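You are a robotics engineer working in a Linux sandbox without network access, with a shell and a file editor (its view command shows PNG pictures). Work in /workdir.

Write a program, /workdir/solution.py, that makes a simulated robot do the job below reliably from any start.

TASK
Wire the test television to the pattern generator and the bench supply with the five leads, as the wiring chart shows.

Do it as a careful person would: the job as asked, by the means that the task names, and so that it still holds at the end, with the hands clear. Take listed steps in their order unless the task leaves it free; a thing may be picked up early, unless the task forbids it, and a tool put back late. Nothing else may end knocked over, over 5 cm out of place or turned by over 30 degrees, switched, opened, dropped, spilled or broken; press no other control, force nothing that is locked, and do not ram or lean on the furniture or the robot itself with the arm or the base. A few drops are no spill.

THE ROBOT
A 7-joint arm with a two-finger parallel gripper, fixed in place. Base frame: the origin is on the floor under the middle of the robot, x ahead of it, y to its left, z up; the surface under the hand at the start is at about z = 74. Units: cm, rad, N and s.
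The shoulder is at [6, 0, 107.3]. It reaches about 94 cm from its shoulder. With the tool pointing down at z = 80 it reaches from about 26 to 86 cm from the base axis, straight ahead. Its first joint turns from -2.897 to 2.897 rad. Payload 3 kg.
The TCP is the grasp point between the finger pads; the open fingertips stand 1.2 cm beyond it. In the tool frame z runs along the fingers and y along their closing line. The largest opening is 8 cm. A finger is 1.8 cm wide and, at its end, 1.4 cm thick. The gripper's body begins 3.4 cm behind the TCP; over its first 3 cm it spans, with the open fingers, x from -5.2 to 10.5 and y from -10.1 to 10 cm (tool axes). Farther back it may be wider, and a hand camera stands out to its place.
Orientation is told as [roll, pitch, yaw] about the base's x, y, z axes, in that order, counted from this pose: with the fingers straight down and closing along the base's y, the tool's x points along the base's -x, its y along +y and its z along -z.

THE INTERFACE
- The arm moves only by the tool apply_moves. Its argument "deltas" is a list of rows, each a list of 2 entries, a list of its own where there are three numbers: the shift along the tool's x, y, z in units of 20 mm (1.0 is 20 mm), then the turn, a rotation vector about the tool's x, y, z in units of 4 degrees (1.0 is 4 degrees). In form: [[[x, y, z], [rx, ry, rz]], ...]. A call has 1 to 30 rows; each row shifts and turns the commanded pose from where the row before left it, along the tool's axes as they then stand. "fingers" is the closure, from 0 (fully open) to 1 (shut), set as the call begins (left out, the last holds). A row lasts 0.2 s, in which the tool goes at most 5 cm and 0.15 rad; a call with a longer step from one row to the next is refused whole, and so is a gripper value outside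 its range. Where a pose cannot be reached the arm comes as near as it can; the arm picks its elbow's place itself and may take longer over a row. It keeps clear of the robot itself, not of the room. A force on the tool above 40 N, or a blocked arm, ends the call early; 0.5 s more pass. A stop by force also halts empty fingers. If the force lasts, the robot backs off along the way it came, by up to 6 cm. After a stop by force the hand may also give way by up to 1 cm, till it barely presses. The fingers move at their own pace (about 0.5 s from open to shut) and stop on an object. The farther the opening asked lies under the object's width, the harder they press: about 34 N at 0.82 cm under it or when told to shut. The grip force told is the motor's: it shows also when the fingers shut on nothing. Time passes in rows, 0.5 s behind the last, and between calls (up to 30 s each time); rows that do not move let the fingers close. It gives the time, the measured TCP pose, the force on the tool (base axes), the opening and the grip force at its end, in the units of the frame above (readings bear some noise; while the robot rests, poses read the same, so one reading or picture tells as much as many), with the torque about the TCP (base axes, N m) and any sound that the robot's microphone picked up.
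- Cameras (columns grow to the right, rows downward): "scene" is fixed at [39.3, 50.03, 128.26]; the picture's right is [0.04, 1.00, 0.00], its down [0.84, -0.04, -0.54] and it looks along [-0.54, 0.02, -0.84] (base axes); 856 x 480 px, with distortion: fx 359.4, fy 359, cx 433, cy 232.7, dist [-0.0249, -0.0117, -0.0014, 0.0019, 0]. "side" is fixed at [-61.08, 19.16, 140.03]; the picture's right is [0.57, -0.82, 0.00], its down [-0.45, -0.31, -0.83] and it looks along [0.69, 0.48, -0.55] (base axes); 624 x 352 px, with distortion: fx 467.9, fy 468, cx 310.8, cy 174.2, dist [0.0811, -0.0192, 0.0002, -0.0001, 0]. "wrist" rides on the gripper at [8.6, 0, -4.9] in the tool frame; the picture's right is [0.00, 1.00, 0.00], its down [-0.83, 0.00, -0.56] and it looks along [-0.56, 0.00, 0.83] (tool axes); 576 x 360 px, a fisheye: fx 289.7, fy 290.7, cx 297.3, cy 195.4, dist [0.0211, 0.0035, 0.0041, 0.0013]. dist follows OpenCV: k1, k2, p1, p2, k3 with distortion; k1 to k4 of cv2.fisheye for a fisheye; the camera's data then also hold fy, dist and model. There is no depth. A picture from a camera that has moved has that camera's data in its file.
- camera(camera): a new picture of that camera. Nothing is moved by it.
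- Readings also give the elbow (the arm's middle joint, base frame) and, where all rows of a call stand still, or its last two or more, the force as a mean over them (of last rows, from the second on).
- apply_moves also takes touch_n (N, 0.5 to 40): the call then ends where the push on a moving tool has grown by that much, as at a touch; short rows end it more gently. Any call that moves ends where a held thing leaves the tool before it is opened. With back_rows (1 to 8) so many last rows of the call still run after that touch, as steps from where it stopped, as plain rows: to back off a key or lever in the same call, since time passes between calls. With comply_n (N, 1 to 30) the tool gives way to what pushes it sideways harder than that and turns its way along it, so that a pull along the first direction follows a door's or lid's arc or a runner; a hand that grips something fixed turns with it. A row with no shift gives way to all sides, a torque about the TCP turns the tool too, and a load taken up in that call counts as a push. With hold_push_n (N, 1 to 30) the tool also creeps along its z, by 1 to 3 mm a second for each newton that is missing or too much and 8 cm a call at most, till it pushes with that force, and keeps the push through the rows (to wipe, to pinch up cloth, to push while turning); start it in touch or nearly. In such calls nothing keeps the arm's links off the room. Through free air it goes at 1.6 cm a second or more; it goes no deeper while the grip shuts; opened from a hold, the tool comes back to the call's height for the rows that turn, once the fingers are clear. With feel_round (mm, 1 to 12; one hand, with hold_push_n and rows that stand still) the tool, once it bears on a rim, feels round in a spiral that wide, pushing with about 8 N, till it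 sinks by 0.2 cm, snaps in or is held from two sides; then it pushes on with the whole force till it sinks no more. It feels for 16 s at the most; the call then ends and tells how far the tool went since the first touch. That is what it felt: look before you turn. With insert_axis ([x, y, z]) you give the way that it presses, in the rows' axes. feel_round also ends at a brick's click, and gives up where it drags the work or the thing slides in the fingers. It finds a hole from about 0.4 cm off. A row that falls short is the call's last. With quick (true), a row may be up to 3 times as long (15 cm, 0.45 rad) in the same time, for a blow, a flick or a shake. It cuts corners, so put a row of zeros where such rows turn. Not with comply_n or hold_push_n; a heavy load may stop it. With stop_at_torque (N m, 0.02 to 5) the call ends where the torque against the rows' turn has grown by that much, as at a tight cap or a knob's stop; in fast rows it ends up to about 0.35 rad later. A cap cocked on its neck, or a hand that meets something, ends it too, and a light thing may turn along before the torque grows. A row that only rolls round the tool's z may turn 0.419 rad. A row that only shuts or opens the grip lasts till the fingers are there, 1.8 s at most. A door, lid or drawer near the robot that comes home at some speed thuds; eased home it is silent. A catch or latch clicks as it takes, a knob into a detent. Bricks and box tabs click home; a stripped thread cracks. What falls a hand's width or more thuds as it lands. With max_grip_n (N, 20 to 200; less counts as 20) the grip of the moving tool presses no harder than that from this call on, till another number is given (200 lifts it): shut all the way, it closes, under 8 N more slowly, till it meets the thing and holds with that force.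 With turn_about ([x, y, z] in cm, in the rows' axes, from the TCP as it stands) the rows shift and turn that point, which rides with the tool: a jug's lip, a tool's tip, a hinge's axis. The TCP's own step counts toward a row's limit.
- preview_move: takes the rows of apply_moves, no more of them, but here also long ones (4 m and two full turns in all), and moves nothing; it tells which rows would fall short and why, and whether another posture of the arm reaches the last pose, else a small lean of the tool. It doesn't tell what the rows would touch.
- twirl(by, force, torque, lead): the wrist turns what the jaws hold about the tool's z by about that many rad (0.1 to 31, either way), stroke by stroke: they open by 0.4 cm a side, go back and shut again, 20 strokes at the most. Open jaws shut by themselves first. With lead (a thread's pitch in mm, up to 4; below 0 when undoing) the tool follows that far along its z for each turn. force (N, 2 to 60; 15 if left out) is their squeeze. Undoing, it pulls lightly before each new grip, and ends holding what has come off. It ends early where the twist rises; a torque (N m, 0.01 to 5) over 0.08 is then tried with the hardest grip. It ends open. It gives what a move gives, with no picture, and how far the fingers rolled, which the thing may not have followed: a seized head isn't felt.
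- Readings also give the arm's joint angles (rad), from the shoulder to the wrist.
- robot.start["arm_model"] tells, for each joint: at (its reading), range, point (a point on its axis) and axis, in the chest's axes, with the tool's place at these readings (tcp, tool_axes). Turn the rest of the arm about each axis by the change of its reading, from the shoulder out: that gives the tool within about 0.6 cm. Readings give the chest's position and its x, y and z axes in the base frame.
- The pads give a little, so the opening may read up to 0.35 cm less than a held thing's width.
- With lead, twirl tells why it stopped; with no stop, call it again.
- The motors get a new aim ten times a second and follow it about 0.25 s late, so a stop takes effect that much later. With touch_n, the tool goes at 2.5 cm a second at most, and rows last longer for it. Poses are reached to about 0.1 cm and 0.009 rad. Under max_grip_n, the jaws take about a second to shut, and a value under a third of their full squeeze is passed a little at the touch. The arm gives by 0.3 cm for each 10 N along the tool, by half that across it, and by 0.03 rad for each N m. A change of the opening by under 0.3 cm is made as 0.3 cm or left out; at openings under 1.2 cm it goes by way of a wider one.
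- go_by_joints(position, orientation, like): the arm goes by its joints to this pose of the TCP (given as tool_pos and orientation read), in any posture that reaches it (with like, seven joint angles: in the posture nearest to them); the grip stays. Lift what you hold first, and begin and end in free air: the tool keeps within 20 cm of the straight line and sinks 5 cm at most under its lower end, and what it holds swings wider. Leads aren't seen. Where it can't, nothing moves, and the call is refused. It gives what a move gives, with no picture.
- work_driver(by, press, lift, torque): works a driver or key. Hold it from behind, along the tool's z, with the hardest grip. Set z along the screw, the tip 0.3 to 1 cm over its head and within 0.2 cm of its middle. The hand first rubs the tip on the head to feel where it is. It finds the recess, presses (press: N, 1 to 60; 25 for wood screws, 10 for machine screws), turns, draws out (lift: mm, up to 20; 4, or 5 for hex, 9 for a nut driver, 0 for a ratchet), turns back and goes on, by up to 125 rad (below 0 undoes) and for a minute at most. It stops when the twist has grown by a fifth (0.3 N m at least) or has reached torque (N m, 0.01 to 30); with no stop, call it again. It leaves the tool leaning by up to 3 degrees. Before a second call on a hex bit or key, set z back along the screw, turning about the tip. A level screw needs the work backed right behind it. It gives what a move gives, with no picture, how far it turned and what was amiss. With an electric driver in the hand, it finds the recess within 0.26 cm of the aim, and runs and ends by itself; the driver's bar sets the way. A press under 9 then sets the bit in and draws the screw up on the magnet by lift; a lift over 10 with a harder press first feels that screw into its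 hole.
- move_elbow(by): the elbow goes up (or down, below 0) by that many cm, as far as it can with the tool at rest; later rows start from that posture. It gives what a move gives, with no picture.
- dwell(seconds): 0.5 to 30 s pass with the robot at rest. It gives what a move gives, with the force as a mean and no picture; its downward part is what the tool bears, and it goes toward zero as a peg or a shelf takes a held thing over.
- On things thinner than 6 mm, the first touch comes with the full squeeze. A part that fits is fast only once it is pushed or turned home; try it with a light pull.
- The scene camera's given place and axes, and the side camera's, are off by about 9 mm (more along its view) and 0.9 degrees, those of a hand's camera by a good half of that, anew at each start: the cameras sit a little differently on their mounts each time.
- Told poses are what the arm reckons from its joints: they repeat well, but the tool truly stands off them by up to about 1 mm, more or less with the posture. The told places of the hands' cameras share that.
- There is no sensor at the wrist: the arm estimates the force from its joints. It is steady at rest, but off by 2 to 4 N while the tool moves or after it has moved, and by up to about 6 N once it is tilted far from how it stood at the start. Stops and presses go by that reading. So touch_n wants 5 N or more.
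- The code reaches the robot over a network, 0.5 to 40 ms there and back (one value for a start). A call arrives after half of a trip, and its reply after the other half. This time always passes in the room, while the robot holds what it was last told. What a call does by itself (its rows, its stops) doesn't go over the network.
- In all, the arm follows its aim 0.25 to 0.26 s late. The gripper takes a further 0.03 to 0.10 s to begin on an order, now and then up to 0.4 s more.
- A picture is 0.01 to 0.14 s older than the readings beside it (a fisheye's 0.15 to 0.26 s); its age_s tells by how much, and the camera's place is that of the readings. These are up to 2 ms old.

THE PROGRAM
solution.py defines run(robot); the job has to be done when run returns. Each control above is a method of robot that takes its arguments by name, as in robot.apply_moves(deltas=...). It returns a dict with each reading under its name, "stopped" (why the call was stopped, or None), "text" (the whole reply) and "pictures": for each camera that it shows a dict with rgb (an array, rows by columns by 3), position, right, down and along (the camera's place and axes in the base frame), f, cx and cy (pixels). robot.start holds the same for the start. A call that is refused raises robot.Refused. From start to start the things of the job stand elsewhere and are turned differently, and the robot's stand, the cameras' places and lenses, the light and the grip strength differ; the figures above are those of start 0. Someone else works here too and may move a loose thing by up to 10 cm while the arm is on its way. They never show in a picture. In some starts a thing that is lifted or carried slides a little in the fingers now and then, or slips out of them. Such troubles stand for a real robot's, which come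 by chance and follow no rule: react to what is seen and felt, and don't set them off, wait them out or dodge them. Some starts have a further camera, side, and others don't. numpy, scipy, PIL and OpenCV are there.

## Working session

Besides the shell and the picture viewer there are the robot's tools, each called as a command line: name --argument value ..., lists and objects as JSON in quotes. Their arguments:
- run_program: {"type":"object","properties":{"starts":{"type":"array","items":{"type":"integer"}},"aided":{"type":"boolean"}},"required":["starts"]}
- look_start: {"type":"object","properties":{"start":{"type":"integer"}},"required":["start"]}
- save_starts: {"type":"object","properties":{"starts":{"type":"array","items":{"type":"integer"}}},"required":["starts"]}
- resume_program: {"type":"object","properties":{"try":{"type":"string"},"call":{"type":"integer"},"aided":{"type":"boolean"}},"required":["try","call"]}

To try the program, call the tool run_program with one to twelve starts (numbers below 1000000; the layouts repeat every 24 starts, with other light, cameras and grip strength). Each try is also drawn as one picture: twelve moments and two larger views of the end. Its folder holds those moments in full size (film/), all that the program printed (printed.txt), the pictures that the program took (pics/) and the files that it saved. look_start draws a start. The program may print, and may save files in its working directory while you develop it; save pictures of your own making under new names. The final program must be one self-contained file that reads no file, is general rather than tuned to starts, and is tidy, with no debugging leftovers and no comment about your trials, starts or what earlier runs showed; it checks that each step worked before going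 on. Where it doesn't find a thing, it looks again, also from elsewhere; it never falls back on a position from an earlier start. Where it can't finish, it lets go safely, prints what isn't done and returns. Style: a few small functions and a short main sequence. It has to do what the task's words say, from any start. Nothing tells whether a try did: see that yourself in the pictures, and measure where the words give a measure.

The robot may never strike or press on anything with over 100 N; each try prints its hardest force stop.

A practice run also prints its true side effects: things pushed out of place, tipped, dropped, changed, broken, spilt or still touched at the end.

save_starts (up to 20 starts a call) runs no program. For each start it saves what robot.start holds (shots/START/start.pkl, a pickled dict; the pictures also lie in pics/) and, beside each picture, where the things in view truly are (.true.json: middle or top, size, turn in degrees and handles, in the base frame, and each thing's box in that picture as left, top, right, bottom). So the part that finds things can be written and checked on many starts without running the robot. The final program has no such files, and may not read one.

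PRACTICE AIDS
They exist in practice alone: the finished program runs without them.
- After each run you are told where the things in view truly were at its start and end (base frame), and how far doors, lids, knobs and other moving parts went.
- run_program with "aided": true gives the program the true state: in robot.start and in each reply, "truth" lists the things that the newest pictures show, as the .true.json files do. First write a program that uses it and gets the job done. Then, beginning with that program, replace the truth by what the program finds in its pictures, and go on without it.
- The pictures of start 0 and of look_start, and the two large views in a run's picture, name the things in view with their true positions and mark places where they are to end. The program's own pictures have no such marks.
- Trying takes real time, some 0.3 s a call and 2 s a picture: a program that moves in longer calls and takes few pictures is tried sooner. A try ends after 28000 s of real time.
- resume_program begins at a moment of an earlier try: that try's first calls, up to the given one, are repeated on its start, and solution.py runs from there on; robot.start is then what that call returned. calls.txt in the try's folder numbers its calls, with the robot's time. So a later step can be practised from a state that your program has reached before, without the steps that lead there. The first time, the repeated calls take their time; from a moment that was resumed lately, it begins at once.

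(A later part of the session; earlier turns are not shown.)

```bash
cd /workdir && cat dev/plan.py
```

```text
CHART = {"blue": (("supply", 0), ("television", 4)),
         "black": (("generator", 3), ("television", 2)),
         "yellow": (("generator", 1), ("television", 1)),
         "white": (("generator", 0), ("television", 0)),
         "red": (("generator", -1), ("television", -1))}
GRIP_TILT = 0.17
OVER_AXIS = 1.12
ANCHOR = 21
Grip = namedtuple("Grip", "place height way tilt opening")
Step = namedtuple("Step", "cost action plug grip")
NO_STEP = Step(0, None, None, None)

# The hand's outline: (forward, above the grasp point, half width) of its body, camera, fingertips and front box.
EDGES = [(1.8, 3.4, 10.1), (-1.8, 3.4, 10.1), (3.2, 5.5, 10.1), (-3.2, 5.5, 10.1), (-7.7, 5.2, 2), (-9.7, 4, 2),
         (0.9, -1.1, 1.4), (-0.9, -1.1, 1.4), *((forward, 4.43, 2.2) for forward in np.linspace(3.4, 5.2, 10))]
HULL = np.array([(forward, y, above) for forward, above, half in EDGES for y in np.linspace(-half, half, int(half) + 3)])

# How far aside and askew the open fingers may stand from a plug; they draw it in and straighten it as they shut.
OFFSETS = [(0.58 * k, 0) for k in range(-5, 6)] + [(0, skew) for skew in (0.25, -0.25, 0.45, -0.45)]

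# How the hand rakes: (way, tilt, height, how far its lowest edge trails, where its back comes low, extra cost).
RAKES = ((FACING, 0.35, 1.5, 0.43, 10.5, 0), (-FACING, -0.7, 1.54, -0.09, 6.8, 2.5))


def cheapest(steps):
    return min(steps, key=lambda step: step.cost, default=None)


class Plan:
    """Weighs what can be done next with the loose plugs as they lie."""

    def __init__(self, bench, mat, empty, tried):
        self.bench, self.mat, self.empty, self.tried = bench, mat, empty, tried
        self.filled = [bench.mouth(s) for lead in CHART for s in CHART[lead] if s not in empty[lead]]
        found = {lead: [p for p in mat.plugs(lead) if not self.is_in(p)] for lead in CHART}
        self.plugs = [plug for lead in CHART for plug in found[lead][:len(empty[lead])]]
        self.miscounted = {lead for lead in CHART if sum(p.score > 0.83 for p in found[lead]) != len(empty[lead])}

    def is_in(self, plug):
        raised = plug.place + plug.slant * (SOCKET_Z - TABLE - plug.height)
        return abs(plug.way - FACING) < 0.5 and any(abs(raised - mouth - 2j) < 1.8 for mouth in self.filled)

    def fits(self, grip, also=()):
        """Whether the arm reaches a grip with the hand clear of the boxes, the wall and the plugs that are in."""
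        pose = self.bench.pose(*grip[:4])
        bearing = np.arctan2(pose[1], pose[0])
        wrist = pose[:3] - 20.7 * tool_axes(pose)[:, 2] - 8.8 * heading(bearing) - SHOULDER
        if not (29 < np.linalg.norm(wrist) < 70 and abs(pose[5] - bearing - np.pi / 4) < 2.72 + 0.35 * abs(grip.tilt)):
            return False
        side = (HULL[:, 0] + 1j * HULL[:, 2]) * np.exp(1j * grip.tilt)
        places = grip.place + grip.way * (side.real + 1j * HULL[:, 1])
        s, d = places.real, places.imag
        top = np.where(d < 0.25, np.where(s < self.bench.mouth(("television", 5)).real, 7.1, 10.2), 0.0)
        top[s > self.bench.mouth(("supply", 3.8)).real] += 3
        for mouth in [*self.filled, *also]:
            top = np.maximum(top, (abs(s - mouth.real) < 1.8) * np.interp(d, [5, 6, 9, 12], [5.5, 4.8, 4.5, 0]))
        return bool(np.all((grip.height + side.imag > top) & (s > self.bench.wall + 0.5)))

    def socket_for(self, plug):
        sockets = self.empty[plug.lead]
        mate = [p.place for p in self.plugs if p.lead == plug.lead and p is not plug] + [plug.cord[ANCHOR]]
        return sockets[0] if plug.place.real > mate[0].real else sockets[-1]

    def side(self, plug):
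        """+1 for the left end of a lead, -1 for the right one."""
        return -1 if self.socket_for(plug)[0] == "television" else 1

    def swung(self, plug, grip, place, way):
        """Where a grip goes when its plug is laid elsewhere; None if the wrist would wind a loop into the cord."""
        spin = way / plug.way
        target = grip._replace(place=place + (grip.place - plug.place) * spin, way=grip.way * spin)
        turned = self.bench.pose(*target[:4])[5] - self.bench.pose(*grip[:4])[5]
        wanted = np.angle(way * self.side(plug)) - np.angle(plug.way * self.side(plug))
        return target if abs(turned - wanted) < 1 else None

    def around(self, plug):
        """Maps of all things but this plug, and of those among them that stand higher than a cord."""
        places = self.mat.places
        tall = cv2.morphologyEx(self.mat.things, cv2.MORPH_OPEN, cv2.getStructuringElement(cv2.MORPH_ELLIPSE, (11, 11)))
        for other in self.plugs:
            tall[outline(other, places, 0.0)] = 1
        for mouth in self.filled:
            tall[(abs(places.real - mouth.real) < 1.5) & (places.imag < 10)] = 1
        keep = ~outline(plug, places, 0.35)
        return np.maximum(self.mat.things, tall) * keep, tall * keep

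    def area(self, image, place, way, *box):
        return self.mat.at(image, place + way * patch(*box)).sum() * 0.04

    def drag(self, plug, other):
        """How much another loose plug would be dragged along because its cord touches this plug or lies on its cord."""
        if other.lead == plug.lead or abs(other.place - plug.place) > 30:
            return 0
        half = WIDTH[plug.lead] / 2 + 0.7
        if self.area(np.float32(self.mat.colours[other.lead] > 0.7), plug.place, plug.way, -2.3, 1.2, -half, half) > 0.15:
            return 7
        path = np.linspace(plug.cord[:ANCHOR], plug.cord[1:ANCHOR + 1], 6, endpoint=False).T.ravel()
        under = (self.mat.at(self.mat.colours[other.lead], path) > 0.7) & (abs(path - other.place) < 22)
        return 7 * (1 - under.argmax() / len(path)) * (under.sum() > 1)

    def burden(self, plug):
        """How much other leads lie on a plug and its cord."""
        others = np.float32(sum(self.mat.colours[lead] > 0.7 for lead in LEADS if lead != plug.lead))
        on_plug = self.area(others, plug.place, plug.way, -2.4, 1.3 + PIN[plug.lead], -0.3, 0.3)
        return min(4, 10 * on_plug) + sum(self.drag(plug, other) for other in self.plugs)

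    def stretches(self, plug, count):
        """Number, place and direction of the points of a plug's cord that are plain to see."""
        plain = self.mat.at(self.mat.colours[plug.lead], plug.cord) > 0.35
        return [(k, plug.cord[k], unit(plug.cord[k - 1] - plug.cord[k + 1])) for k in range(1, count) if plain[k]]

    def holds(self, plug, low, tall):
        """The ways to take a plug by its body, with the fingertips above any cords that lie beside it."""
        for aside, skew in OFFSETS:
            opening = min(8, WIDTH[plug.lead] + 0.9 + 2 * abs(aside) + 3 * abs(skew))
            axis = plug.way * np.exp(1j * skew)
            for along in (-0.3, 0, -0.8):
                place, half = plug.place + plug.way * complex(along, aside), opening / 2 + 1.55
                cords, things = (self.area(image, place, axis, -1, 1.3, -half, half) for image in (low, tall))
                cost = 0.4 * abs(aside) + 5 * abs(skew) + 0.8 * abs(along + 0.3) + 8 * things + 0.7 * cords
                height = plug.height + OVER_AXIS - 0.15 * (cords < 0.05)
                for way, tilt in ((axis, GRIP_TILT), (axis, 0), (-axis, 0)):
                    grip = Grip(place, height - 0.12 * (tilt == 0), way, tilt, opening)
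                    if self.fits(grip):
                        yield cost + 0.2 * (tilt == 0), grip

    def pinches(self, plug, low):
        """The ways to take a plug by its cord, where nothing else lies."""
        for k, point, along in self.stretches(plug, 12):
            mess = sum(self.area(low, point, along * sign, -1.2, 1.2, 0.6, 2.3) for sign in (1, -1))
            for way, tilt in ((along, 0), (-along, 0), (along, 0.26), (-along, 0.26)):
                grip = Grip(point, 1.33 + 0.7 * tilt, way, tilt, 1.4)
                if self.fits(grip):
                    yield 2 + 0.25 * k + tilt + 25 * mess, grip

    def hooks(self, plug):
        """Where the shut fingers can come down behind a cord or its plug, each with a cost and the room left."""
        edges = [(0.2 * k, point) for k, point, along in self.stretches(plug, 38) if abs(along.real) > 0.6 and point.imag < 12]
        if abs(plug.way.real) > 0.6:
            edges += [(2.5 + along, plug.place + along * plug.way - 0.5j * (WIDTH[plug.lead] - 0.8)) for along in (-0.4, 0.5, 1.4)]
        for cost, point in edges:
            for way, tilt, height, trail, back, extra in RAKES:
                grips = [(behind, Grip(point - 1j * (behind + trail), height, way, tilt, 0)) for behind in (0.85, 0.6, 0.37)]
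                behind, grip = next((pair for pair in grips if self.fits(pair[1])), (0, None))
                if grip:
                    yield cost + extra + 3 * (0.85 - behind), grip, (point - grip.place).imag, back
                if behind > 0.8:
                    break

    def rakes(self, plug, low, tall):
        """The ways to draw a plug away from the boxes with hooked fingers; the opening stands for the stroke."""
        for cost, grip, room, back in self.hooks(plug) if plug.place.imag < 9.7 else ():
            cost += 2.4 * self.area(tall, grip.place, 1, -1.6, 1.6, -1.4, 0.8)
            cost += 0.6 * self.area(tall, grip.place, 1, -2.2, 2.2, back - 0.7, back + 0.7)
            for stroke in {max(1.5, goal - plug.place.imag) for goal in (8.8, 11.2)}:
                landing = 1.5 * min(3, self.area(tall, plug.place, 1, -3, 3, 0, stroke + 3.5)) + 0.8 * (plug.place.imag + stroke < 11)
                mess = 0.6 * self.area(tall + 0.7 * low, grip.place, 1, -1.5, 1.5, room + 0.6, stroke + 1.5)
                yield cost + landing + mess, grip._replace(opening=stroke + room - 0.6)

    def tries(self, action, plug):
        return self.tried.count((action, self.socket_for(plug)))

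    def best(self, action, plug, grips):
        """The step with the cheapest of the grips, or None; chance varies a step that keeps being tried."""
        chance, spread = np.random.default_rng(len(self.tried)), 2 * max(0, self.tries(action, plug) - 2)
        return cheapest(Step(cost + spread * chance.random(), action, plug, grip) for cost, grip in grips)

    def options(self, plug):
        """The best way to plug in, to move and to rake a plug, each a step or None."""
        low, tall = self.around(plug)
        holds, burden = list(self.holds(plug, low, tall)), self.burden(plug)
        mouth = self.bench.mouth(self.socket_for(plug))
        wiring = [(cost + burden + 3 * (plug.height > 1), grip) for cost, grip in holds
                  if grip.tilt and self.swung(plug, grip, mouth + 8j, FACING)]
        moving = [(cost + burden + 6 * (self.swung(plug, grip, mouth + 22j, self.side(plug)) is None), grip)
                  for cost, grip in [*holds, *self.pinches(plug, low)]]
        return (self.best("plug_in", plug, wiring), self.best("lay_free", plug, moving),
                self.best("rake", plug, self.rakes(plug, low, tall)))

    def covers(self, socket, places):
        """Which places the cord from a socket would come to lie over."""
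        aside = (places - self.bench.mouth(socket)).real * (-1 if socket[0] == "television" else 1)
        return (-8 < aside) & (aside < 3) & (places.imag < 21)

    def harm(self, plug, other, wiring):
        """How much harder it gets to take another plug, by its own best wiring step, once this one is in."""
        socket = self.socket_for(plug)
        mouth = self.bench.mouth(socket)
        blocked = not self.fits(wiring.grip, [mouth]) if wiring else abs(other.place - mouth) < 16
        return 0 if other is plug else 25 if blocked else 15 * self.covers(socket, other.place)

    def choose(self):
        """The most promising next step, or None; steps that were tried before count for less."""
        def dearer(step, by):
            count = self.tries(step.action, step.plug)
            return step._replace(cost=step.cost + by + {"plug_in": 2.5, "rake": 0.7 * count, "lay_free": 4 * count}[step.action] * count)

        options = [(plug, *self.options(plug)) for plug in self.plugs]
        deep = any(not wiring and (moving or raking) for _, wiring, moving, raking in options)
        cramped = [plug for plug, wiring, moving, raking in options if (wiring or raking or moving or NO_STEP).cost > 2.5]
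        steps = [dearer(wiring, 25 * deep + 0.03 * abs(self.bench.mouth(self.socket_for(plug)) + 10)
                        + sum(self.harm(plug, p, w) for p, w, _, _ in options)) for plug, wiring, _, _ in options if wiring]
        first = cheapest(steps)
        for plug, wiring, moving, raking in options:
            harmed = first and self.harm(first.plug, plug, wiring)
            if raking and (harmed or not wiring or wiring.cost > 1.5):
                steps.append(dearer(raking, 1))
            if moving:
                in_the_way = not wiring or any(self.drag(p, plug) or abs((p.place - plug.place).real) < 6
                                               and -3 < (plug.place - p.place).imag < 10 for p in cramped)
                steps.append(dearer(moving, 4 if in_the_way else 7 if harmed else 45))
        note("  options", " ".join(f"{a[:4]}-{p.lead[:3]}{p.place.real:.0f}:{c:.1f}" for c, a, p, g in sorted(steps, key=lambda s: s[0])[:8]))
        return cheapest(steps)

    def free_spot(self, plug, grip):
        """The grip moved to where its plug lies flat and free, out of the way, and without a pull on its cord."""
        low, tall = self.around(plug)
        for point in plug.cord[:12]:
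            low[abs(self.mat.places - point) < 0.8] = 0
        side, own = self.side(plug), self.socket_for(plug)
        places = patch(self.bench.wall + 8, 27, 13, 40, 1.0)
        slew = np.angle((places - plug.cord[ANCHOR]) * side)
        ways = side * np.exp(1j * np.clip(slew, -0.6, 0.6))
        cost = 0.15 * abs(places - plug.place) + 6 * (abs(places - plug.place) < 3) + 12 * np.maximum(0, abs(slew) - 0.6)
        cost += 0.15 * np.maximum(0, 20 - abs(places - plug.cord[ANCHOR]))
        for image, room, stretch in ((tall, 4, [-2, 0, 2.5]), (low, 1.5, [-2, 0, 2.5]), (low, 0.7, np.arange(-7, -2, 0.7))):
            free = ndimage.distance_transform_edt(image == 0) * STEP
            cost += 3 * np.maximum(0, room - self.mat.at(free, places[:, None] + np.outer(ways, stretch)).min(1))
        cord = np.linspace(places, plug.cord[ANCHOR], 20)
        for other in self.plugs:
            if other.lead != plug.lead:
                cost += 1.5 * np.maximum(0, 4 - abs(cord - other.place).min(0))
                cost += 3 * (other.place.imag < 11) * (abs((places - other.place).real) < 7) * (places.imag < 17)
        cost += 9 * np.any([self.covers(s, places - 1.5j) | (abs(places - self.bench.mouth(s) - 12j) < 7)
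                            for lead in CHART for s in CHART[lead] if s != own], axis=0)
        for socket in set(CHART[plug.lead]) - set(self.empty[plug.lead]):
            cost += 3 * np.maximum(0, abs(places - self.bench.mouth(socket) - 7j) - 39)
        for k in np.argsort(cost)[:400]:
            target = self.swung(plug, grip, places[k], ways[k])
            if target and self.fits(target) and self.fits(Grip(places[k], RADIUS + OVER_AXIS, ways[k], GRIP_TILT, 0)):
                return target._replace(height=min(target.height, RADIUS + OVER_AXIS))
        return grip._replace(place=complex(np.clip(grip.place.real, -30, 18), 22))
```

```bash
cd /workdir && cat dev/job.py
```

```text
CARRY = 8.5
HOME = 1.5
MOST_STEPS = 60


class Job:
    """Does the steps and keeps count of the sockets that are still empty."""

    def __init__(self, arm, bench):
        self.arm, self.bench = arm, bench
        self.empty = {lead: list(sockets) for lead, sockets in CHART.items()}
        self.tried = []

    def go(self, place, height, way=FACING, tilt=0.0, **options):
        return self.arm.move(self.bench.pose(place, height, way, tilt), **options)

    def here(self):
        return self.bench.place(self.arm.pose[:3])

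    def repeats(self):
        """How often the latest step was tried before."""
        return self.tried.count(self.tried[-1]) - 1 if self.tried else 0

    def rise(self, height):
        self.arm.shift(max(0, TABLE + height - self.arm.aim[2]) * UP)

    def open(self, gap):
        self.arm.move(fingers=float(np.clip(1 - gap / 8, 0, 1)), rest=2)

    def look_from(self, places, height, tilt):
        self.rise(14)
        views = []
        for place in sorted(places, key=lambda p: abs(p - self.here())):
            self.go(place, height, tilt=tilt, rest=1, fingers=0.0)
            self.arm.straighten_elbow()
            views.append(self.arm.look())
        return views

    def look_down(self, attempt):
        """Looks down on both halves of the bench, from other places on later attempts."""
        aside = (0, 4 + 3j, -4 + 5j, 6 - 1j, 8j)[attempt % 5]
        views = self.look_from([12 + 12j + aside, -26 + 13j + aside], 34, -0.38)
        self.plan = Plan(self.bench, Mat(self.bench, views), self.empty, self.tried)

    def check_plug(self, plug):
        """Looks at a plug from close by; gives it as it lies now, or None if it is not there."""
        corner = complex(plug.place.real - 8, max(0.4, plug.place.imag - 8))
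        near = TopView(self.bench, self.arm.look(), corner, 16 + 16j, plug.height)
        place, way, score = near.fit(plug.lead, *near.fit(plug.lead, plug.place, plug.way)[:2])
        shift = (place - plug.place) / plug.way
        note("  close", np.round(shift, 2), np.degrees(np.angle(way / plug.way)), score)
        if score < 0.6 or abs(shift) > 1.5:
            return None
        return plug._replace(place=place, way=way) if abs(shift) > 0.5 and score > 0.9 else plug

    def grasp(self, grip):
        """Comes down gently on a grip and shuts the fingers; True if they hold something of the right size."""
        arm = self.arm
        self.go(grip.place, grip.height + 2, grip.way, grip.tilt, step=2)
        self.go(*grip[:4], step=0.3, touch_n=6)
        st(self, "  down")
        if arm.pose[2] > TABLE + grip.height + 0.3:
            return False
        arm.move(fingers=1.0, rest=4)
        st(self, "  shut")
        self.held = arm.gap
        if not (0.9 < arm.gap < 2.4 if grip.opening > 1.5 else 0.1 < arm.gap < 0.5):
            self.open(grip.opening)
            return False
        return True

    def take(self, plug, grip):
        """Closes the fingers on a plug or its cord; gives the plug as last seen, or None if it is not held."""
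        self.go(grip.place, 16, grip.way, grip.tilt, fingers=1 - grip.opening / 8)
        if not self.go(grip.place, CARRY, grip.way, grip.tilt, rest=1):
            return None
        if grip.opening > 1.5:
            seen = self.check_plug(plug)
            if seen is None and self.repeats() % 2 == 0:
                return None
            if seen and seen is not plug:
                spin = seen.way / plug.way
                grip, plug = grip._replace(place=seen.place + (grip.place - plug.place) * spin, way=grip.way * spin), seen
        return plug if self.grasp(grip) else None

    def carry(self, plug, grip, target):
        """Draws a held plug from under what may lie on it and brings it over the target; False if that failed."""
        back = grip._replace(place=self.here() - 2 * plug.way, height=grip.height + 0.8)
        if self.plan.fits(back):
            self.go(*back[:4], step=1.2)
        self.rise(CARRY)
        arrived = self.go(target.place, CARRY, target.way, target.tilt, step=2.5)
        st(self, "  carried")
        return arrived and self.arm.gap > self.held - 0.25

    def put_down(self):
        """Lowers what is still held to the mat and lets it go."""
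        if self.arm.gap > 0.1:
            self.arm.shift((TABLE + 3.5 - self.arm.aim[2]) * UP, step=1.5)
            self.arm.shift((TABLE + 1.8 - self.arm.aim[2]) * UP, step=0.3, touch_n=6)
        self.open(self.arm.gap + 1.2)

    def lay_free(self, plug, grip):
        target = self.plan.free_spot(plug, grip)
        if self.take(plug, grip):
            note("  target", np.round(target.place, 1), np.degrees(np.angle(target.way)))
            self.carry(plug, grip, target)
            self.put_down()

    def rake(self, plug, grip):
        """Hooks the shut fingers behind a cord and draws it away from the boxes."""
        arm, (place, height, way, tilt, stroke) = self.arm, grip
        if not self.go(place + 4j, 14, way, tilt, fingers=1.0, rest=1):
            return
        self.go(place + 3j, 6.5, way, tilt, step=2)
        self.go(place + 0.4j, 3.3, way, tilt, step=1)
        for above, step in ((1, 0.3), (0.3, 0.3), (0, 0.08)):
            if not self.go(place, height + above, way, tilt, step=step, touch_n=6):
                break
        st(self, "  down")
        if arm.pose[2] < TABLE + 2.5:
            arm.shift(-stroke * self.bench.ahead, step=1, rest=1)
            st(self, "  raked")
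            arm.shift(1.5 * UP + 0.7 * self.bench.ahead)
        else:
            arm.shift(2 * UP - 2 * self.bench.ahead)

    def rock(self, socket, tilt):
        """Eases off and tips the hand to a new tilt about the mouth of a socket."""
        arm, mouth = self.arm, self.bench.socket(*socket)
        swing = turn((-tilt - arm.pose[4]) * self.bench.left)
        position = mouth + swing @ (arm.pose[:3] - mouth) - 0.1 * self.bench.ahead
        arm.move(make_pose(position, 0, -tilt, self.bench.yaw), step=0.3, rest=1)

    def push_home(self, socket, place):
        """Pushes the held plug in, feeling for the hole and rocking it where it binds; True once it snaps in."""
        arm, ahead = self.arm, self.bench.ahead
        arm.heard = ""
        for lean in (0, 0.08, -0.08, 0.16):
            if lean:
                self.rock(socket, GRIP_TILT + lean)
                note("  rock", lean)
            arm.shift(((self.here() - place).imag + 0.3) * ahead, step=0.2, touch_n=6)
            arm.move(rest=4, hold_push_n=26, feel_round=4, insert_axis=(ahead @ tool_axes(arm.aim)).tolist())
            arm.aim = arm.pose
            st(self, "  feel"); note("  short", np.round(self.here() - place, 2))
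            if "snap" not in arm.heard and (self.here() - place).imag < 0.7:
                arm.shift(1.2 * ahead, step=0.1, touch_n=28)
                st(self, "  more"); note("  short", np.round(self.here() - place, 2))
            if "snap" in arm.heard or arm.gap < self.held - 0.25 or (self.here() - place).imag < -0.4:
                break
        return "snap" in arm.heard

    def let_go(self):
        self.open(self.arm.gap + 0.9)
        self.arm.shift(5 * UP - 1.5 * self.bench.ahead)

    def withdraw(self, spare):
        """Takes a plug that did not go in away from the sockets and lays it down."""
        if self.here().imag < 7:
            self.arm.shift(-3 * self.bench.ahead, step=1)
        if self.arm.gap > 0.1:
            self.rise(CARRY)
            self.go(spare.place, CARRY, spare.way, spare.tilt, step=2.5)
        self.put_down()

    def topple(self):
        """Gets a held flat plug off its edge: lets it roll with its cord's twist, and on a repeat brushes over it."""
        arm = self.arm
        arm.shift(2 * UP)
        self.open(3.2)
        if self.repeats() and arm.shift((TABLE + 2.7 - arm.aim[2]) * UP, step=0.3, touch_n=6):
            for by in (3, -6):
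                arm.shift(by * tool_axes(arm.aim)[:, 1], step=0.4, touch_n=8)

    def plug_in(self, plug, grip):
        """Takes a plug by its body and pushes it home; lays it down again if it does not snap in."""
        arm, bench, socket = self.arm, self.bench, self.plan.socket_for(plug)
        spare = self.plan.free_spot(plug, grip)
        plug = self.take(plug, grip)
        if plug is None:
            return
        if arm.gap < WIDTH[plug.lead] - 0.6:
            return self.topple()
        place = bench.mouth(socket) + 1j * (HOME + ((plug.place - self.here()) / plug.way).real)
        height = bench.socket(*socket)[2] - TABLE + (arm.pose[2] - TABLE - plug.height)
        if abs(arm.gap - WIDTH[plug.lead] + 0.12) < 0.2 and self.carry(plug, grip, grip._replace(place=place + 7j, way=FACING)):
            self.go(place + 1j * (PIN[plug.lead] + 1.5), CARRY, tilt=GRIP_TILT)
            ready = self.go(place + 1j * (PIN[plug.lead] + 0.5), height, tilt=GRIP_TILT, step=1.5, rest=1)
            st(self, "  pre"); arm.look()  #D
            if ready and arm.gap > self.held - 0.25 and self.push_home(socket, place):
                self.empty[plug.lead].remove(socket)
                return self.let_go()
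        self.withdraw(spare)

    def seat(self, lead, socket, out):
        """Takes a plug that stands proud of its socket and pushes it home; pulls it out if that fails twice."""
        self.tried.append(("seat", socket))
        place = self.bench.mouth(socket) + 1j * (HOME + 0.3)
        grip = Grip(place + 1j * out, SOCKET_Z - TABLE + 0.8, FACING, GRIP_TILT, WIDTH[lead] + 0.9)
        self.rise(14)
        self.go(grip.place + 2j, 14, tilt=GRIP_TILT, fingers=1 - grip.opening / 8)
        if not self.grasp(grip):
            return None
        if self.push_home(socket, place) or not self.repeats():
            return self.let_go()
        self.withdraw(grip._replace(place=place + 22j))

    def inspect(self):
        """Looks straight down on the sockets and pushes home what stands proud; True if all was as counted."""
        views = self.look_from([8 - 2j, -22 - 2j], 30, 0.0)
        as_counted = True
        for lead, sockets in CHART.items():
            out = {s: plug_in_socket(self.bench, views, lead, self.bench.mouth(s) + 1j * HOME) for s in sockets}
            empty = [s for s in sockets if out[s] is None]
            for socket in sockets:
                allowed = 0.5 + 0.2 * self.tried.count(("seat", socket))
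                if socket not in empty and (socket in self.empty[lead] or out[socket] > allowed):
                    note(len(LOG), "SEAT", lead, socket[0], "grip", out[socket])
                    self.seat(lead, socket, out[socket])
                    as_counted = False
            as_counted &= empty == self.empty[lead]
            self.empty[lead] = empty
        note("  inspected", as_counted)
        return as_counted

    def all_in(self):
        return not any(self.empty.values())

    def do_next_step(self):
        """Looks at the mat and does the most promising step; False if there is none."""
        for attempt in range(5):
            self.look_down(self.repeats() + attempt)
            note("t", self.arm.reply["clock"], " ".join(f"{p.lead[:3]}({p.place.real:.0f},{p.place.imag:.0f}){p.score:.2f}" for p in self.plan.plugs), self.plan.miscounted or "")
            in_doubt = any(("plug_in", s) in self.tried for lead in self.plan.miscounted for s in CHART[lead])
            mark = len(LOG)  #D
            if in_doubt and attempt == 0 and not self.inspect():
                return True
            step = self.plan.choose()
            if step:
                _, action, plug, grip = step  #D
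                note(mark, action.upper(), plug.lead, np.round(plug.place, 1), "grip", np.round((grip.place - plug.place) / plug.way, 1), grip.height, grip.tilt, grip.opening)
                self.tried.append((step.action, self.plan.socket_for(step.plug)))
                getattr(self, step.action)(step.plug, step.grip)
                return True
        return False

    def wire(self):
        """Goes on till a look at the sockets shows every plug home, or nothing is left to try."""
        for _ in range(MOST_STEPS):
            if self.all_in():
                if self.inspect():
                    return
            elif not self.do_next_step():
                return

    def finish(self):
        """Lays down what is still held, takes the hand clear and tells what is not done."""
        if self.arm.reply["finger_force"] > 10 and self.arm.gap > 0.1:
            self.withdraw(Grip(self.here().real + 22j, CARRY, FACING, GRIP_TILT, 0))
        self.rise(14)
        self.go(-8 + 20j, 30, rest=2, fingers=0.0)
        for lead, sockets in self.empty.items():
            for box, _ in sockets:
                print(f"Not done: the {lead} lead is not plugged into the {box}.")


def run(robot):
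    arm = Arm(robot)
    bench = survey(arm)
    if bench is None:
        print("Not done: the sockets were not found, so no lead is plugged in.")
        return
    job = Job(arm, bench)
    TRACK.append(job)  #D
    try:
        job.wire()
    except robot.Refused as reason:
        print("Stopped, as a move was refused:", reason)
        arm.aim = arm.pose
    job.finish()
    print("steps", len(job.tried))  #D
```

```bash
cd /workdir && cat dev/see.py; cat dev/dbg.py
```

```text
LEADS = ("blue", "black", "yellow", "white", "red")
WIDTH = {"blue": 1.3, "black": 2.1, "yellow": 1.3, "white": 1.3, "red": 1.3}
PIN = {"blue": 1.0, "black": 0.9, "yellow": 1.4, "white": 1.4, "red": 1.4}
RADIUS = 0.65
STEP = 0.1
Plug = namedtuple("Plug", "lead place way height cord score slant")


def patch(a0, a1, b0, b1, step=0.2):
    """Points that fill a rectangle, as complex numbers."""
    a, b = (np.linspace(lo, hi, int((hi - lo) / step + 1.5)) for lo, hi in ((a0, a1), (b0, b1)))
    return np.add.outer(a, 1j * b).ravel()


def colour_maps(log):
    """For each lead, how much every pixel of a top view has its colour rather than the mat's (0 to 1)."""
    small = cv2.resize(log, None, fx=STEP / 0.4, fy=STEP / 0.4, interpolation=cv2.INTER_AREA)
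    ground = cv2.medianBlur(np.uint8(np.clip(small * 45, 0, 255)), 19).astype(np.float32) / 45 + 0.011
    r, g, b = np.moveaxis(log - cv2.resize(blur(ground, 1.5), log.shape[1::-1]), -1, 0)
    yellow = np.minimum((g - b - 0.25) / 0.6, (r - b) / 1.0)
    red = (r - g - 0.4 - 0.5 * np.maximum(g - b, 0)) / 0.6
    dull = 1 - np.clip(blur(np.clip(np.maximum(red, yellow), 0, 1), 1) * 4, 0, 1)
    dark = np.minimum((-g - 0.15) / 0.4, (blur(r - b, 1.5) + 0.08) / 0.13)
    grey = np.minimum((r - b - 0.1) / 0.25, (-b - 0.05) / 0.2)
    maps = {"yellow": yellow, "red": red,
            "blue": np.minimum((b - g - 0.06) / 0.25, (b - r - 0.08) / 0.35),
            "white": np.minimum((np.exp(b) - 0.95) / 0.35, (np.exp(r) - 1.15) / 0.9) * dull,
            "black": np.maximum(dark, grey) * dull}
    return {lead: np.clip(m, 0, 1) for lead, m in maps.items()}


def silhouette(lead, places, slant):
    """How a plug that points along +1 covers these places when seen with the given slant per cm of height."""
    up = np.linspace(-RADIUS, RADIUS, 9)[:, None]
    z = places + slant * up
    radial = np.hypot(z.imag, up)
    body = np.maximum(abs(z.real) - 1.5, abs(z.imag) - WIDTH[lead] / 2 if lead == "black" else radial - RADIUS)
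    tail = np.maximum(z.real, radial - np.interp(z.real, [-2.6, -2.4, -1.5], [0.22, 0.36, 0.45]))
    return np.clip(0.5 - np.minimum(body, tail).min(0) / 0.3, 0, 1)


def likeness(colour, model):
    """How well a colour map suits a silhouette (1 at the best); a faint map counts for less."""
    return np.corrcoef(colour + 1e-6 * model, model)[0, 1] * min(1, colour @ model / (model @ model) / 0.6)


def outline(plug, places, margin):
    """Which of the places a plug covers, from its pin to the start of its cord."""
    z = (places - plug.place) / plug.way
    return (abs(z.imag) < WIDTH[plug.lead] / 2 + margin) & (z.real > -2.3 - margin) & (z.real < 1.5 + PIN[plug.lead] + margin)


class TopView:
    """A camera view laid flat on a level plane at the given height."""

    def __init__(self, bench, view, corner, size, height=RADIUS):
        self.places = corner + np.arange(0, size.real, STEP) + 1j * np.arange(0, size.imag, STEP)[:, None]
        self.height = height
        points = bench.spot(self.places, height)
        self.slant = (bench.place(view.eye) - self.places) / (view.eye[2] - TABLE - height)
        self.seen = view.sees(points) & (view.project(points)[..., 1] < view.fingertips)
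        log = view.sample(points)
        log[~self.seen] = np.median(log[self.seen], axis=0)
        self.colours = {lead: m * self.seen for lead, m in colour_maps(log).items()}
        bright = sum(m for lead, m in self.colours.items() if lead != "black")
        self.hidden = {lead: np.clip(2 * (bright - m * (lead != "black")) + ~self.seen, 0, 1) for lead, m in self.colours.items()}

    def at(self, image, places):
        pixel = (np.asarray(places) - self.places[0, 0]) / STEP
        return ndimage.map_coordinates(image, [pixel.imag, pixel.real], order=1)

    def trace(self, lead, place, way, length):
        """Follows a cord in steps of 1 cm; gives its points and how plain each is."""
        bends = np.linspace(-0.6, 0.6, 25)
        points, plain = [], []
        for _ in range(length):
            ways = way * np.exp(1j * bends)
            ahead = place + np.outer(ways, np.linspace(0.4, 2.6, 12))
            seen = np.maximum(self.at(self.colours[lead], ahead), 0.25 * self.at(self.hidden[lead], ahead)).mean(1)
            best = np.argmax(seen - 0.25 * bends ** 2)
            way = ways[best]
            place += way
            across = 1j * way * np.linspace(-0.5, 0.5, 11)
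            weights = self.at(self.colours[lead], place + across)
            place += weights @ across / (weights.sum() + 0.5)
            points.append(place)
            plain.append(seen[best])
        return np.array(points), np.array(plain)

    def fit(self, lead, place, way):
        """The pose near the given one in which a plug's silhouette suits the colour best, and how well."""
        window = patch(-3.6, 2.7, -2.1, 2.1, 0.15)
        window = window[(window.real < 1.6) | (abs(window.imag) > WIDTH[lead] / 2)]
        model = silhouette(lead, window, self.at(self.slant, [place])[0] / way)
        shown = self.at(self.hidden[lead], place + way * window) < 0.5
        share = model[shown].sum() / model.sum()
        if share < 0.4:
            return place, way, 0.0
        window, model = window[shown], model[shown]

        def pose(x):
            return place + way * complex(*x[:2]), way * np.exp(1j * x[2])

        def misfit(x):
            centre, axis = pose(x)
            return self.at(self.colours[lead], centre + axis * window) - x[3] * model

        fit = least_squares(misfit, [0, 0, 0, 0.9], max_nfev=15, ftol=1e-3)
        return *pose(fit.x), likeness(fit.fun + fit.x[3] * model, model) * (0.8 + 0.2 * share)

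    def plugs(self, lead):
        """All that looks like a plug of this lead with a cord behind it."""
        ways = np.exp(1j * np.arange(24) * np.pi / 12)
        for peak in peaks(blur(self.colours[lead], 5), 15, 0.42):
            middle = self.places[tuple(peak)]
            tail = self.at(self.colours[lead] + 0.3 * self.hidden[lead], middle - np.outer(ways, patch(1.2, 3.6, -0.2, 0.2))).mean(1)
            for way in ways[(tail >= np.roll(tail, 1)) & (tail > np.roll(tail, -1)) & (tail > 0.2)]:
                place, way, score = self.fit(lead, *self.fit(lead, middle, way)[:2])
                cord, plain = self.trace(lead, place - 2.3 * way, -way, 40)
                score -= 0.6 * max(0, 0.35 - np.median(plain[:7]))
                if score > 0.7:
                    yield Plug(lead, place, way, self.height, cord, score, self.at(self.slant, [place])[0])


class Mat:
    """What lies in front of the boxes, seen from above from several places."""

    def __init__(self, bench, views):
        self.tops = [TopView(bench, view, bench.wall + 0.5 + 0.4j, 88 + 44j) for view in views]
        self.places, self.at = self.tops[0].places, self.tops[0].at
        steepest = np.argmin([abs(top.slant) + 9 * ~top.seen for top in self.tops], axis=0)
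        self.colours = {lead: np.choose(steepest, [top.colours[lead] for top in self.tops]) for lead in LEADS}
        self.things = np.float32(sum(self.colours.values()) > 0.45)

    def plugs(self, lead):
        """The plugs of a lead, the plainest first; where two views show one, they also give its height."""
        found = sorted((p for top in self.tops for p in top.plugs(lead)), key=lambda p: 0.15 * abs(p.slant) - p.score)
        plugs = []
        while found:
            plug = found.pop(0)
            for other in found:
                if abs(plug.slant - other.slant) > 0.4 and abs(plug.way - other.way) < 0.4:
                    rise = (other.place - plug.place) / (plug.slant - other.slant)
                    if abs(rise.imag) < 0.5 and -0.5 < rise.real < 4:
                        found = [p for p in found if abs(p.place - other.place) > 2]
                        rise = rise.real * (rise.real > 0.8)
                        plug = plug._replace(place=plug.place + plug.slant * rise, height=plug.height + rise)
                        break
            plugs.append(plug)
            found = [p for p in found if abs(p.place - plug.place) > 2.5]
        return plugs


def plug_in_socket(bench, views, lead, home):
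    """How far the plug in a socket stands out beyond its home, or None if there is none."""
    view, height = min(views, key=lambda v: abs(bench.place(v.eye) - home)), SOCKET_Z - TABLE
    strip = np.arange(-9, 9, STEP) + 1j * np.arange(0, 3.6, STEP)[:, None]
    log = blur(view.sample(bench.spot(home + strip, height)), 0.7)
    tint, near = log[..., 0] - log[..., 2], abs(strip.real) < 1.8
    tint = abs(tint - np.median(tint, axis=1, keepdims=True))[near]
    colour = np.clip(tint / max(0.25, 0.9 * np.percentile(tint, 90)), 0, 1)
    slant = (bench.place(view.eye) - home) / (view.eye[2] - TABLE - height)
    score, out = max((likeness(colour, silhouette(lead, strip[near] / FACING + out, slant / FACING)), out)
                     for out in np.arange(-0.6, 1.5, 0.1))
    note("   likeness", lead, score, out)
    return out if score > 0.5 else None

import pickle, time, sys
np.set_printoptions(suppress=True, precision=2, linewidth=200)
LOG=[]; TRACK=[]; LIMIT=30
def look(self):
    if not self.settled: self.move(rest=2)
    rep=self.robot.camera(camera='wrist'); pic=dict(rep['pictures']['wrist'])
    v=View(pic,self.mount,self.balance); v.fingertips = v.project(self.pose[:3] + tool_axes(self.pose) @ [1.1, 0, 1.3])[1]
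    job=TRACK[0] if TRACK else None
    LOG.append(dict(tag=sys._getframe(2 if sys._getframe(1).f_code.co_name=='look_from' else 1).f_code.co_name,pic=pic,pose=self.pose.copy(),truth=rep.get('truth'),gap=self.gap,mount=self.mount.copy(),balance=self.balance,clock=self.reply['clock'],
        bench=(job.bench.origins,job.bench.yaw) if job else None, empty={k:list(x) for k,x in job.empty.items()} if job else None))
    return v
Arm.look=look
NOTES=open('notes.txt','w')
def note(*a):
    print(*[round(float(x),2) if isinstance(x,(float,np.floating)) else x for x in a],file=NOTES,flush=True)
def st(job,tag):
    arm=job.arm; r=arm.reply
    note(tag,np.round(job.bench.place(arm.pose[:3]),1),arm.pose[2]-TABLE,'F',np.round(r['force']).astype(int),'gap',arm.gap,(r['stopped'] or '')[:70].replace('stopped in row','row').replace('the force on the tool','F'),*[l for l in r['text'].split('\n') if 'heard' in l])
main=run
def run(robot):
    try: main(robot)
    finally: pickle.dump(LOG,open('log.pkl','wb'))
```

```bash
cd /workdir && ls runs | tail -40; cat dev/ch.py dev/ov.py dev/lib.py dev/mkres.sh dev/brief.sh dev/res.py dev/pic.py dev/pre.py; cat dev/final.py
```

```text
016_start49
016_start50
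016_start51
016_start52
016_start53
016_start54
016_start55
016_start56
016_start57
016_start58
016_start59
017_start60
017_start61
017_start62
017_start63
017_start64
017_start65
017_start66
017_start67
017_start68
017_start69
017_start70
017_start71
018_start67
019_start67
020_start67
021_start65
022_start84
022_start85
022_start86
022_start87
022_start88
022_start89
022_start90
022_start91
022_start92
022_start93
022_start94
022_start95
023_start91
# replay the planner's choice on a logged overview
exec(open('dev/lib.py').read())
def note(*a): print(*a)
for arg in sys.argv[1:]:
    r,idx=arg.split(':'); L=pickle.load(open(f'runs/{r}/log.pkl','rb'))
    for i in eval(idx+','):
        t=time.time(); b,vs,mat=over(L,i-1); plan=Plan(b,mat,L[i-1]['empty'],[]); t1=time.time()
        s=plan.choose(); t2=time.time()
        if s:
            f=plan.free_spot(s.plug,s.grip); print(r,i,s.action,s.plug.lead,np.round(s.plug.place,1),np.round(s.grip.place,1),round(s.grip.opening,1),'spot',f and np.round(f.place,1),plan.miscounted,'t %.1f %.1f %.1f'%(t1-t,t2-t1,time.time()-t2))
exec(open('dev/lib.py').read())
ims=[]; labs=[]
for arg in sys.argv[2:]:
    r,idx=arg.split(':'); L=pickle.load(open(f'runs/{r}/log.pkl','rb'))
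    for i in eval(idx+','):
        labs.append(i); b,vs,plan=over(L,i-1); P=[p for l in LEADS for p in plan.plugs(l)]
        if 'r' in sys.argv[1]: ims.append(top(b,vs,plan))
        if 'b' in sys.argv[1]: ims.append(draw(plan,P,top(b,vs,plan)))
        if 'm' in sys.argv[1]: ims.append(draw(plan,P))
mont(ims,*((2,'v/m.png',0.8) if len(ims)<7 else (3,'v/m.png',0.55)),labels=labs if len(labs)==len(ims) else None)
import pickle,sys,json,time; sys.path.insert(0,'dev')
exec(open('dev/core.py').read()+open('dev/see.py').read()+open('dev/plan.py').read()+open('dev/job.py').read())
from mont import mont
np.set_printoptions(precision=2,suppress=True,linewidth=200)
def note(*a): pass
COL=dict(blue=(255,80,0),black=(0,200,0),yellow=(0,255,255),white=(255,255,255),red=(0,0,255))
def paint(M): return np.clip(sum(M[k][...,None]*np.float32(COL[k]) for k in M),0,255).astype(np.uint8)
def draw(plan,plugs,im=None):
    im=paint(plan.colours) if im is None else im; px=lambda z:(int(((z-plan.places[0,0])/STEP).real),int(((z-plan.places[0,0])/STEP).imag))
    for p in plugs:
        cv2.arrowedLine(im,px(p.place),px(p.place+3.5*p.way),(255,0,255),1)
        for c in p.cord: cv2.circle(im,px(c),1,(255,0,255),-1)
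        cv2.putText(im,'%.2f h%.1f'%(p.score,p.height),px(p.place-1.3j),0,0.45,(255,200,255),1)
    return im
import glob
def load(r):
    return pickle.load(open((glob.glob('runs/'+r+'*') or [r])[0]+'/log.pkl','rb')) if not r.startswith('runs') else pickle.load(open(r+'/log.pkl','rb'))
def view(e):
    v=View(e['pic'],e['mount'],e['balance']); v.fingertips = v.project(e['pose'][:3] + tool_axes(e['pose']) @ [1.1, 0, 1.3])[1]; return v
def bench_of(e): return Bench(*e['bench'])
def top(b,views,plan,gain=1.3):
    pts=b.spot(plan.places,0.6); out=np.zeros(pts.shape,np.uint8); best=np.full(pts.shape[:2],1e9)
    for v in views:
        dist=np.where(v.sees(pts),np.linalg.norm(pts-v.eye,axis=-1),1e9); m=dist<best; best[m]=dist[m]
        out[m]=np.clip(v.sample(pts,v.picture['rgb'])[...,::-1]*gain,0,255).astype(np.uint8)[m]
    return out
def over(L,i):
    "the overview whose second picture is entry i"
    b=bench_of(L[i]); vs=[view(L[i-1]),view(L[i])]
    return b,vs,Mat(b,vs)
def truth(e,b):
    return [(t['name'].split()[0],b.place(np.array(t['centre'])),t['centre'][2]-TABLE,np.exp(1j*(np.radians(t['yaw'])-b.yaw)),t['tilt']) for t in e['truth'] if t['name'].endswith('plug')]
# usage: mkres.sh RUN IDX  -> builds a solution.py that goes on from log entry IDX and prints the call number
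cat > /workdir/dev/_res.py <<F

def main(robot):
    e=pickle.load(open('/workdir/runs/$1/log.pkl','rb'))[$2]
    arm=Arm(robot); arm.mount=e['mount']; arm.balance=e['balance']; job=Job(arm,Bench(*e['bench'])); TRACK.append(job); job.empty=e['empty']
    job.wire(); job.finish(); print('steps',len(job.tried))
F
sh /workdir/dev/build.sh dev/_res.py; grep camera /workdir/runs/$1/calls.txt | sed -n "$(($2+1))p"
# one line per step
awk '/^[0-9]+ [A-Z_]+ /{printf "\n%s %s %s %s %s|", $1, substr($2,1,4), $3, $4, $6} /  close/{printf " c%s", $4} /  down/{printf " z%s", $3} /  shut/{for(i=1;i<=NF;i++) if($i=="gap") printf " g%s", $(i+1)} /  carried/{if($0~/row|left/) printf " CARRYSTOP"} /snap/{printf " SNAP"} /  short/{printf " %s", $2} /  rock/{printf " R%s", $2} /  bias/{printf " b%s", $2} /above 40|over 40/{printf " F40"} END{print ""}' $1/notes.txt
# compact summary of runs: steps, kinds, anomalies
import sys,re,glob
for r in sorted(glob.glob('runs/'+sys.argv[1]+'*')):
    t=open(r+'/notes.txt').read(); steps=re.split(r'\n(?=\d+ [A-Z_]+ )',t)[1:]; out=[]
    for s in steps:
        w=s.split(); k=w[1][0]+w[2][:3]
        if w[1]=='PLUG_IN': k=w[2][:3]+('' if 'snap' in s else '!'+w[0])+'~'*s.count('  rock')
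        elif w[1]=='SEAT': k='SEAT'+w[2][:3]+w[0]
        elif w[1]=='LAY_FREE' and 'carried' not in s: k+='!'+w[0]
        if 'at 40 N' in s: k+='#F'+w[0]
        if 'inspected False' in s: k+='?'
        out.append(k)
    print(r[9:],len(steps),' '.join(out))
exec(open('dev/lib.py').read())
ims=[];labs=[]
for arg in sys.argv[1:]:
    r,idx=arg.split(':'); L=pickle.load(open(f'runs/{r}/log.pkl','rb'))
    for i in eval(idx+','):
        e=L[i]; ims.append(np.uint8(np.clip(e['pic']['rgb'][:,100:480,::-1]*1.3,0,255))); labs.append(f"{i} {e['tag']}")
mont(ims,4,'v/m.png',1,labs)
exec(open('dev/lib.py').read())
ims=[];labs=[]
for arg in sys.argv[1:]:
    r,idx=arg.split(':'); L=pickle.load(open(f'runs/{r}/log.pkl','rb'))
    for i in eval(idx+','):
        e=L[i]; ims.append(cv2.resize(np.uint8(np.clip(e['pic']['rgb'][130:360,200:400,::-1]*1.5,0,255)),None,fx=1.6,fy=1.6,interpolation=cv2.INTER_CUBIC)); labs.append(f"{r[-2:]}:{i}")
        if e['truth']:
            b=bench_of(e); p=b.place(e['pose'][:3]); t=min(truth(e,b),key=lambda t:abs(t[1]-p)+abs(t[2]-4.5))
            print(r,i,e['tag'],t[0],'rel',np.round(t[1]-p,2),'h',round(t[2],2),'dir',round(np.degrees(np.angle(t[3])),0),'tilt',t[4],'gap',e['gap'])
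mont(ims,5,'v/m.png',1,labs)
import re,ast
t="".join(open(f"/workdir/dev/{n}.py").read() for n in ("core","see","plan","job"))
keep=[l for l in t.split("\n") if not (l.rstrip().endswith("#D") or re.match(r"\s*(note|st)\(",l))]
t="\n".join(keep); ast.parse(t); assert not re.search(r"\b(note|st|LOG|TRACK)\b",t)
open("/workdir/solution.py","w").write(t); print(len(keep),"lines")
```

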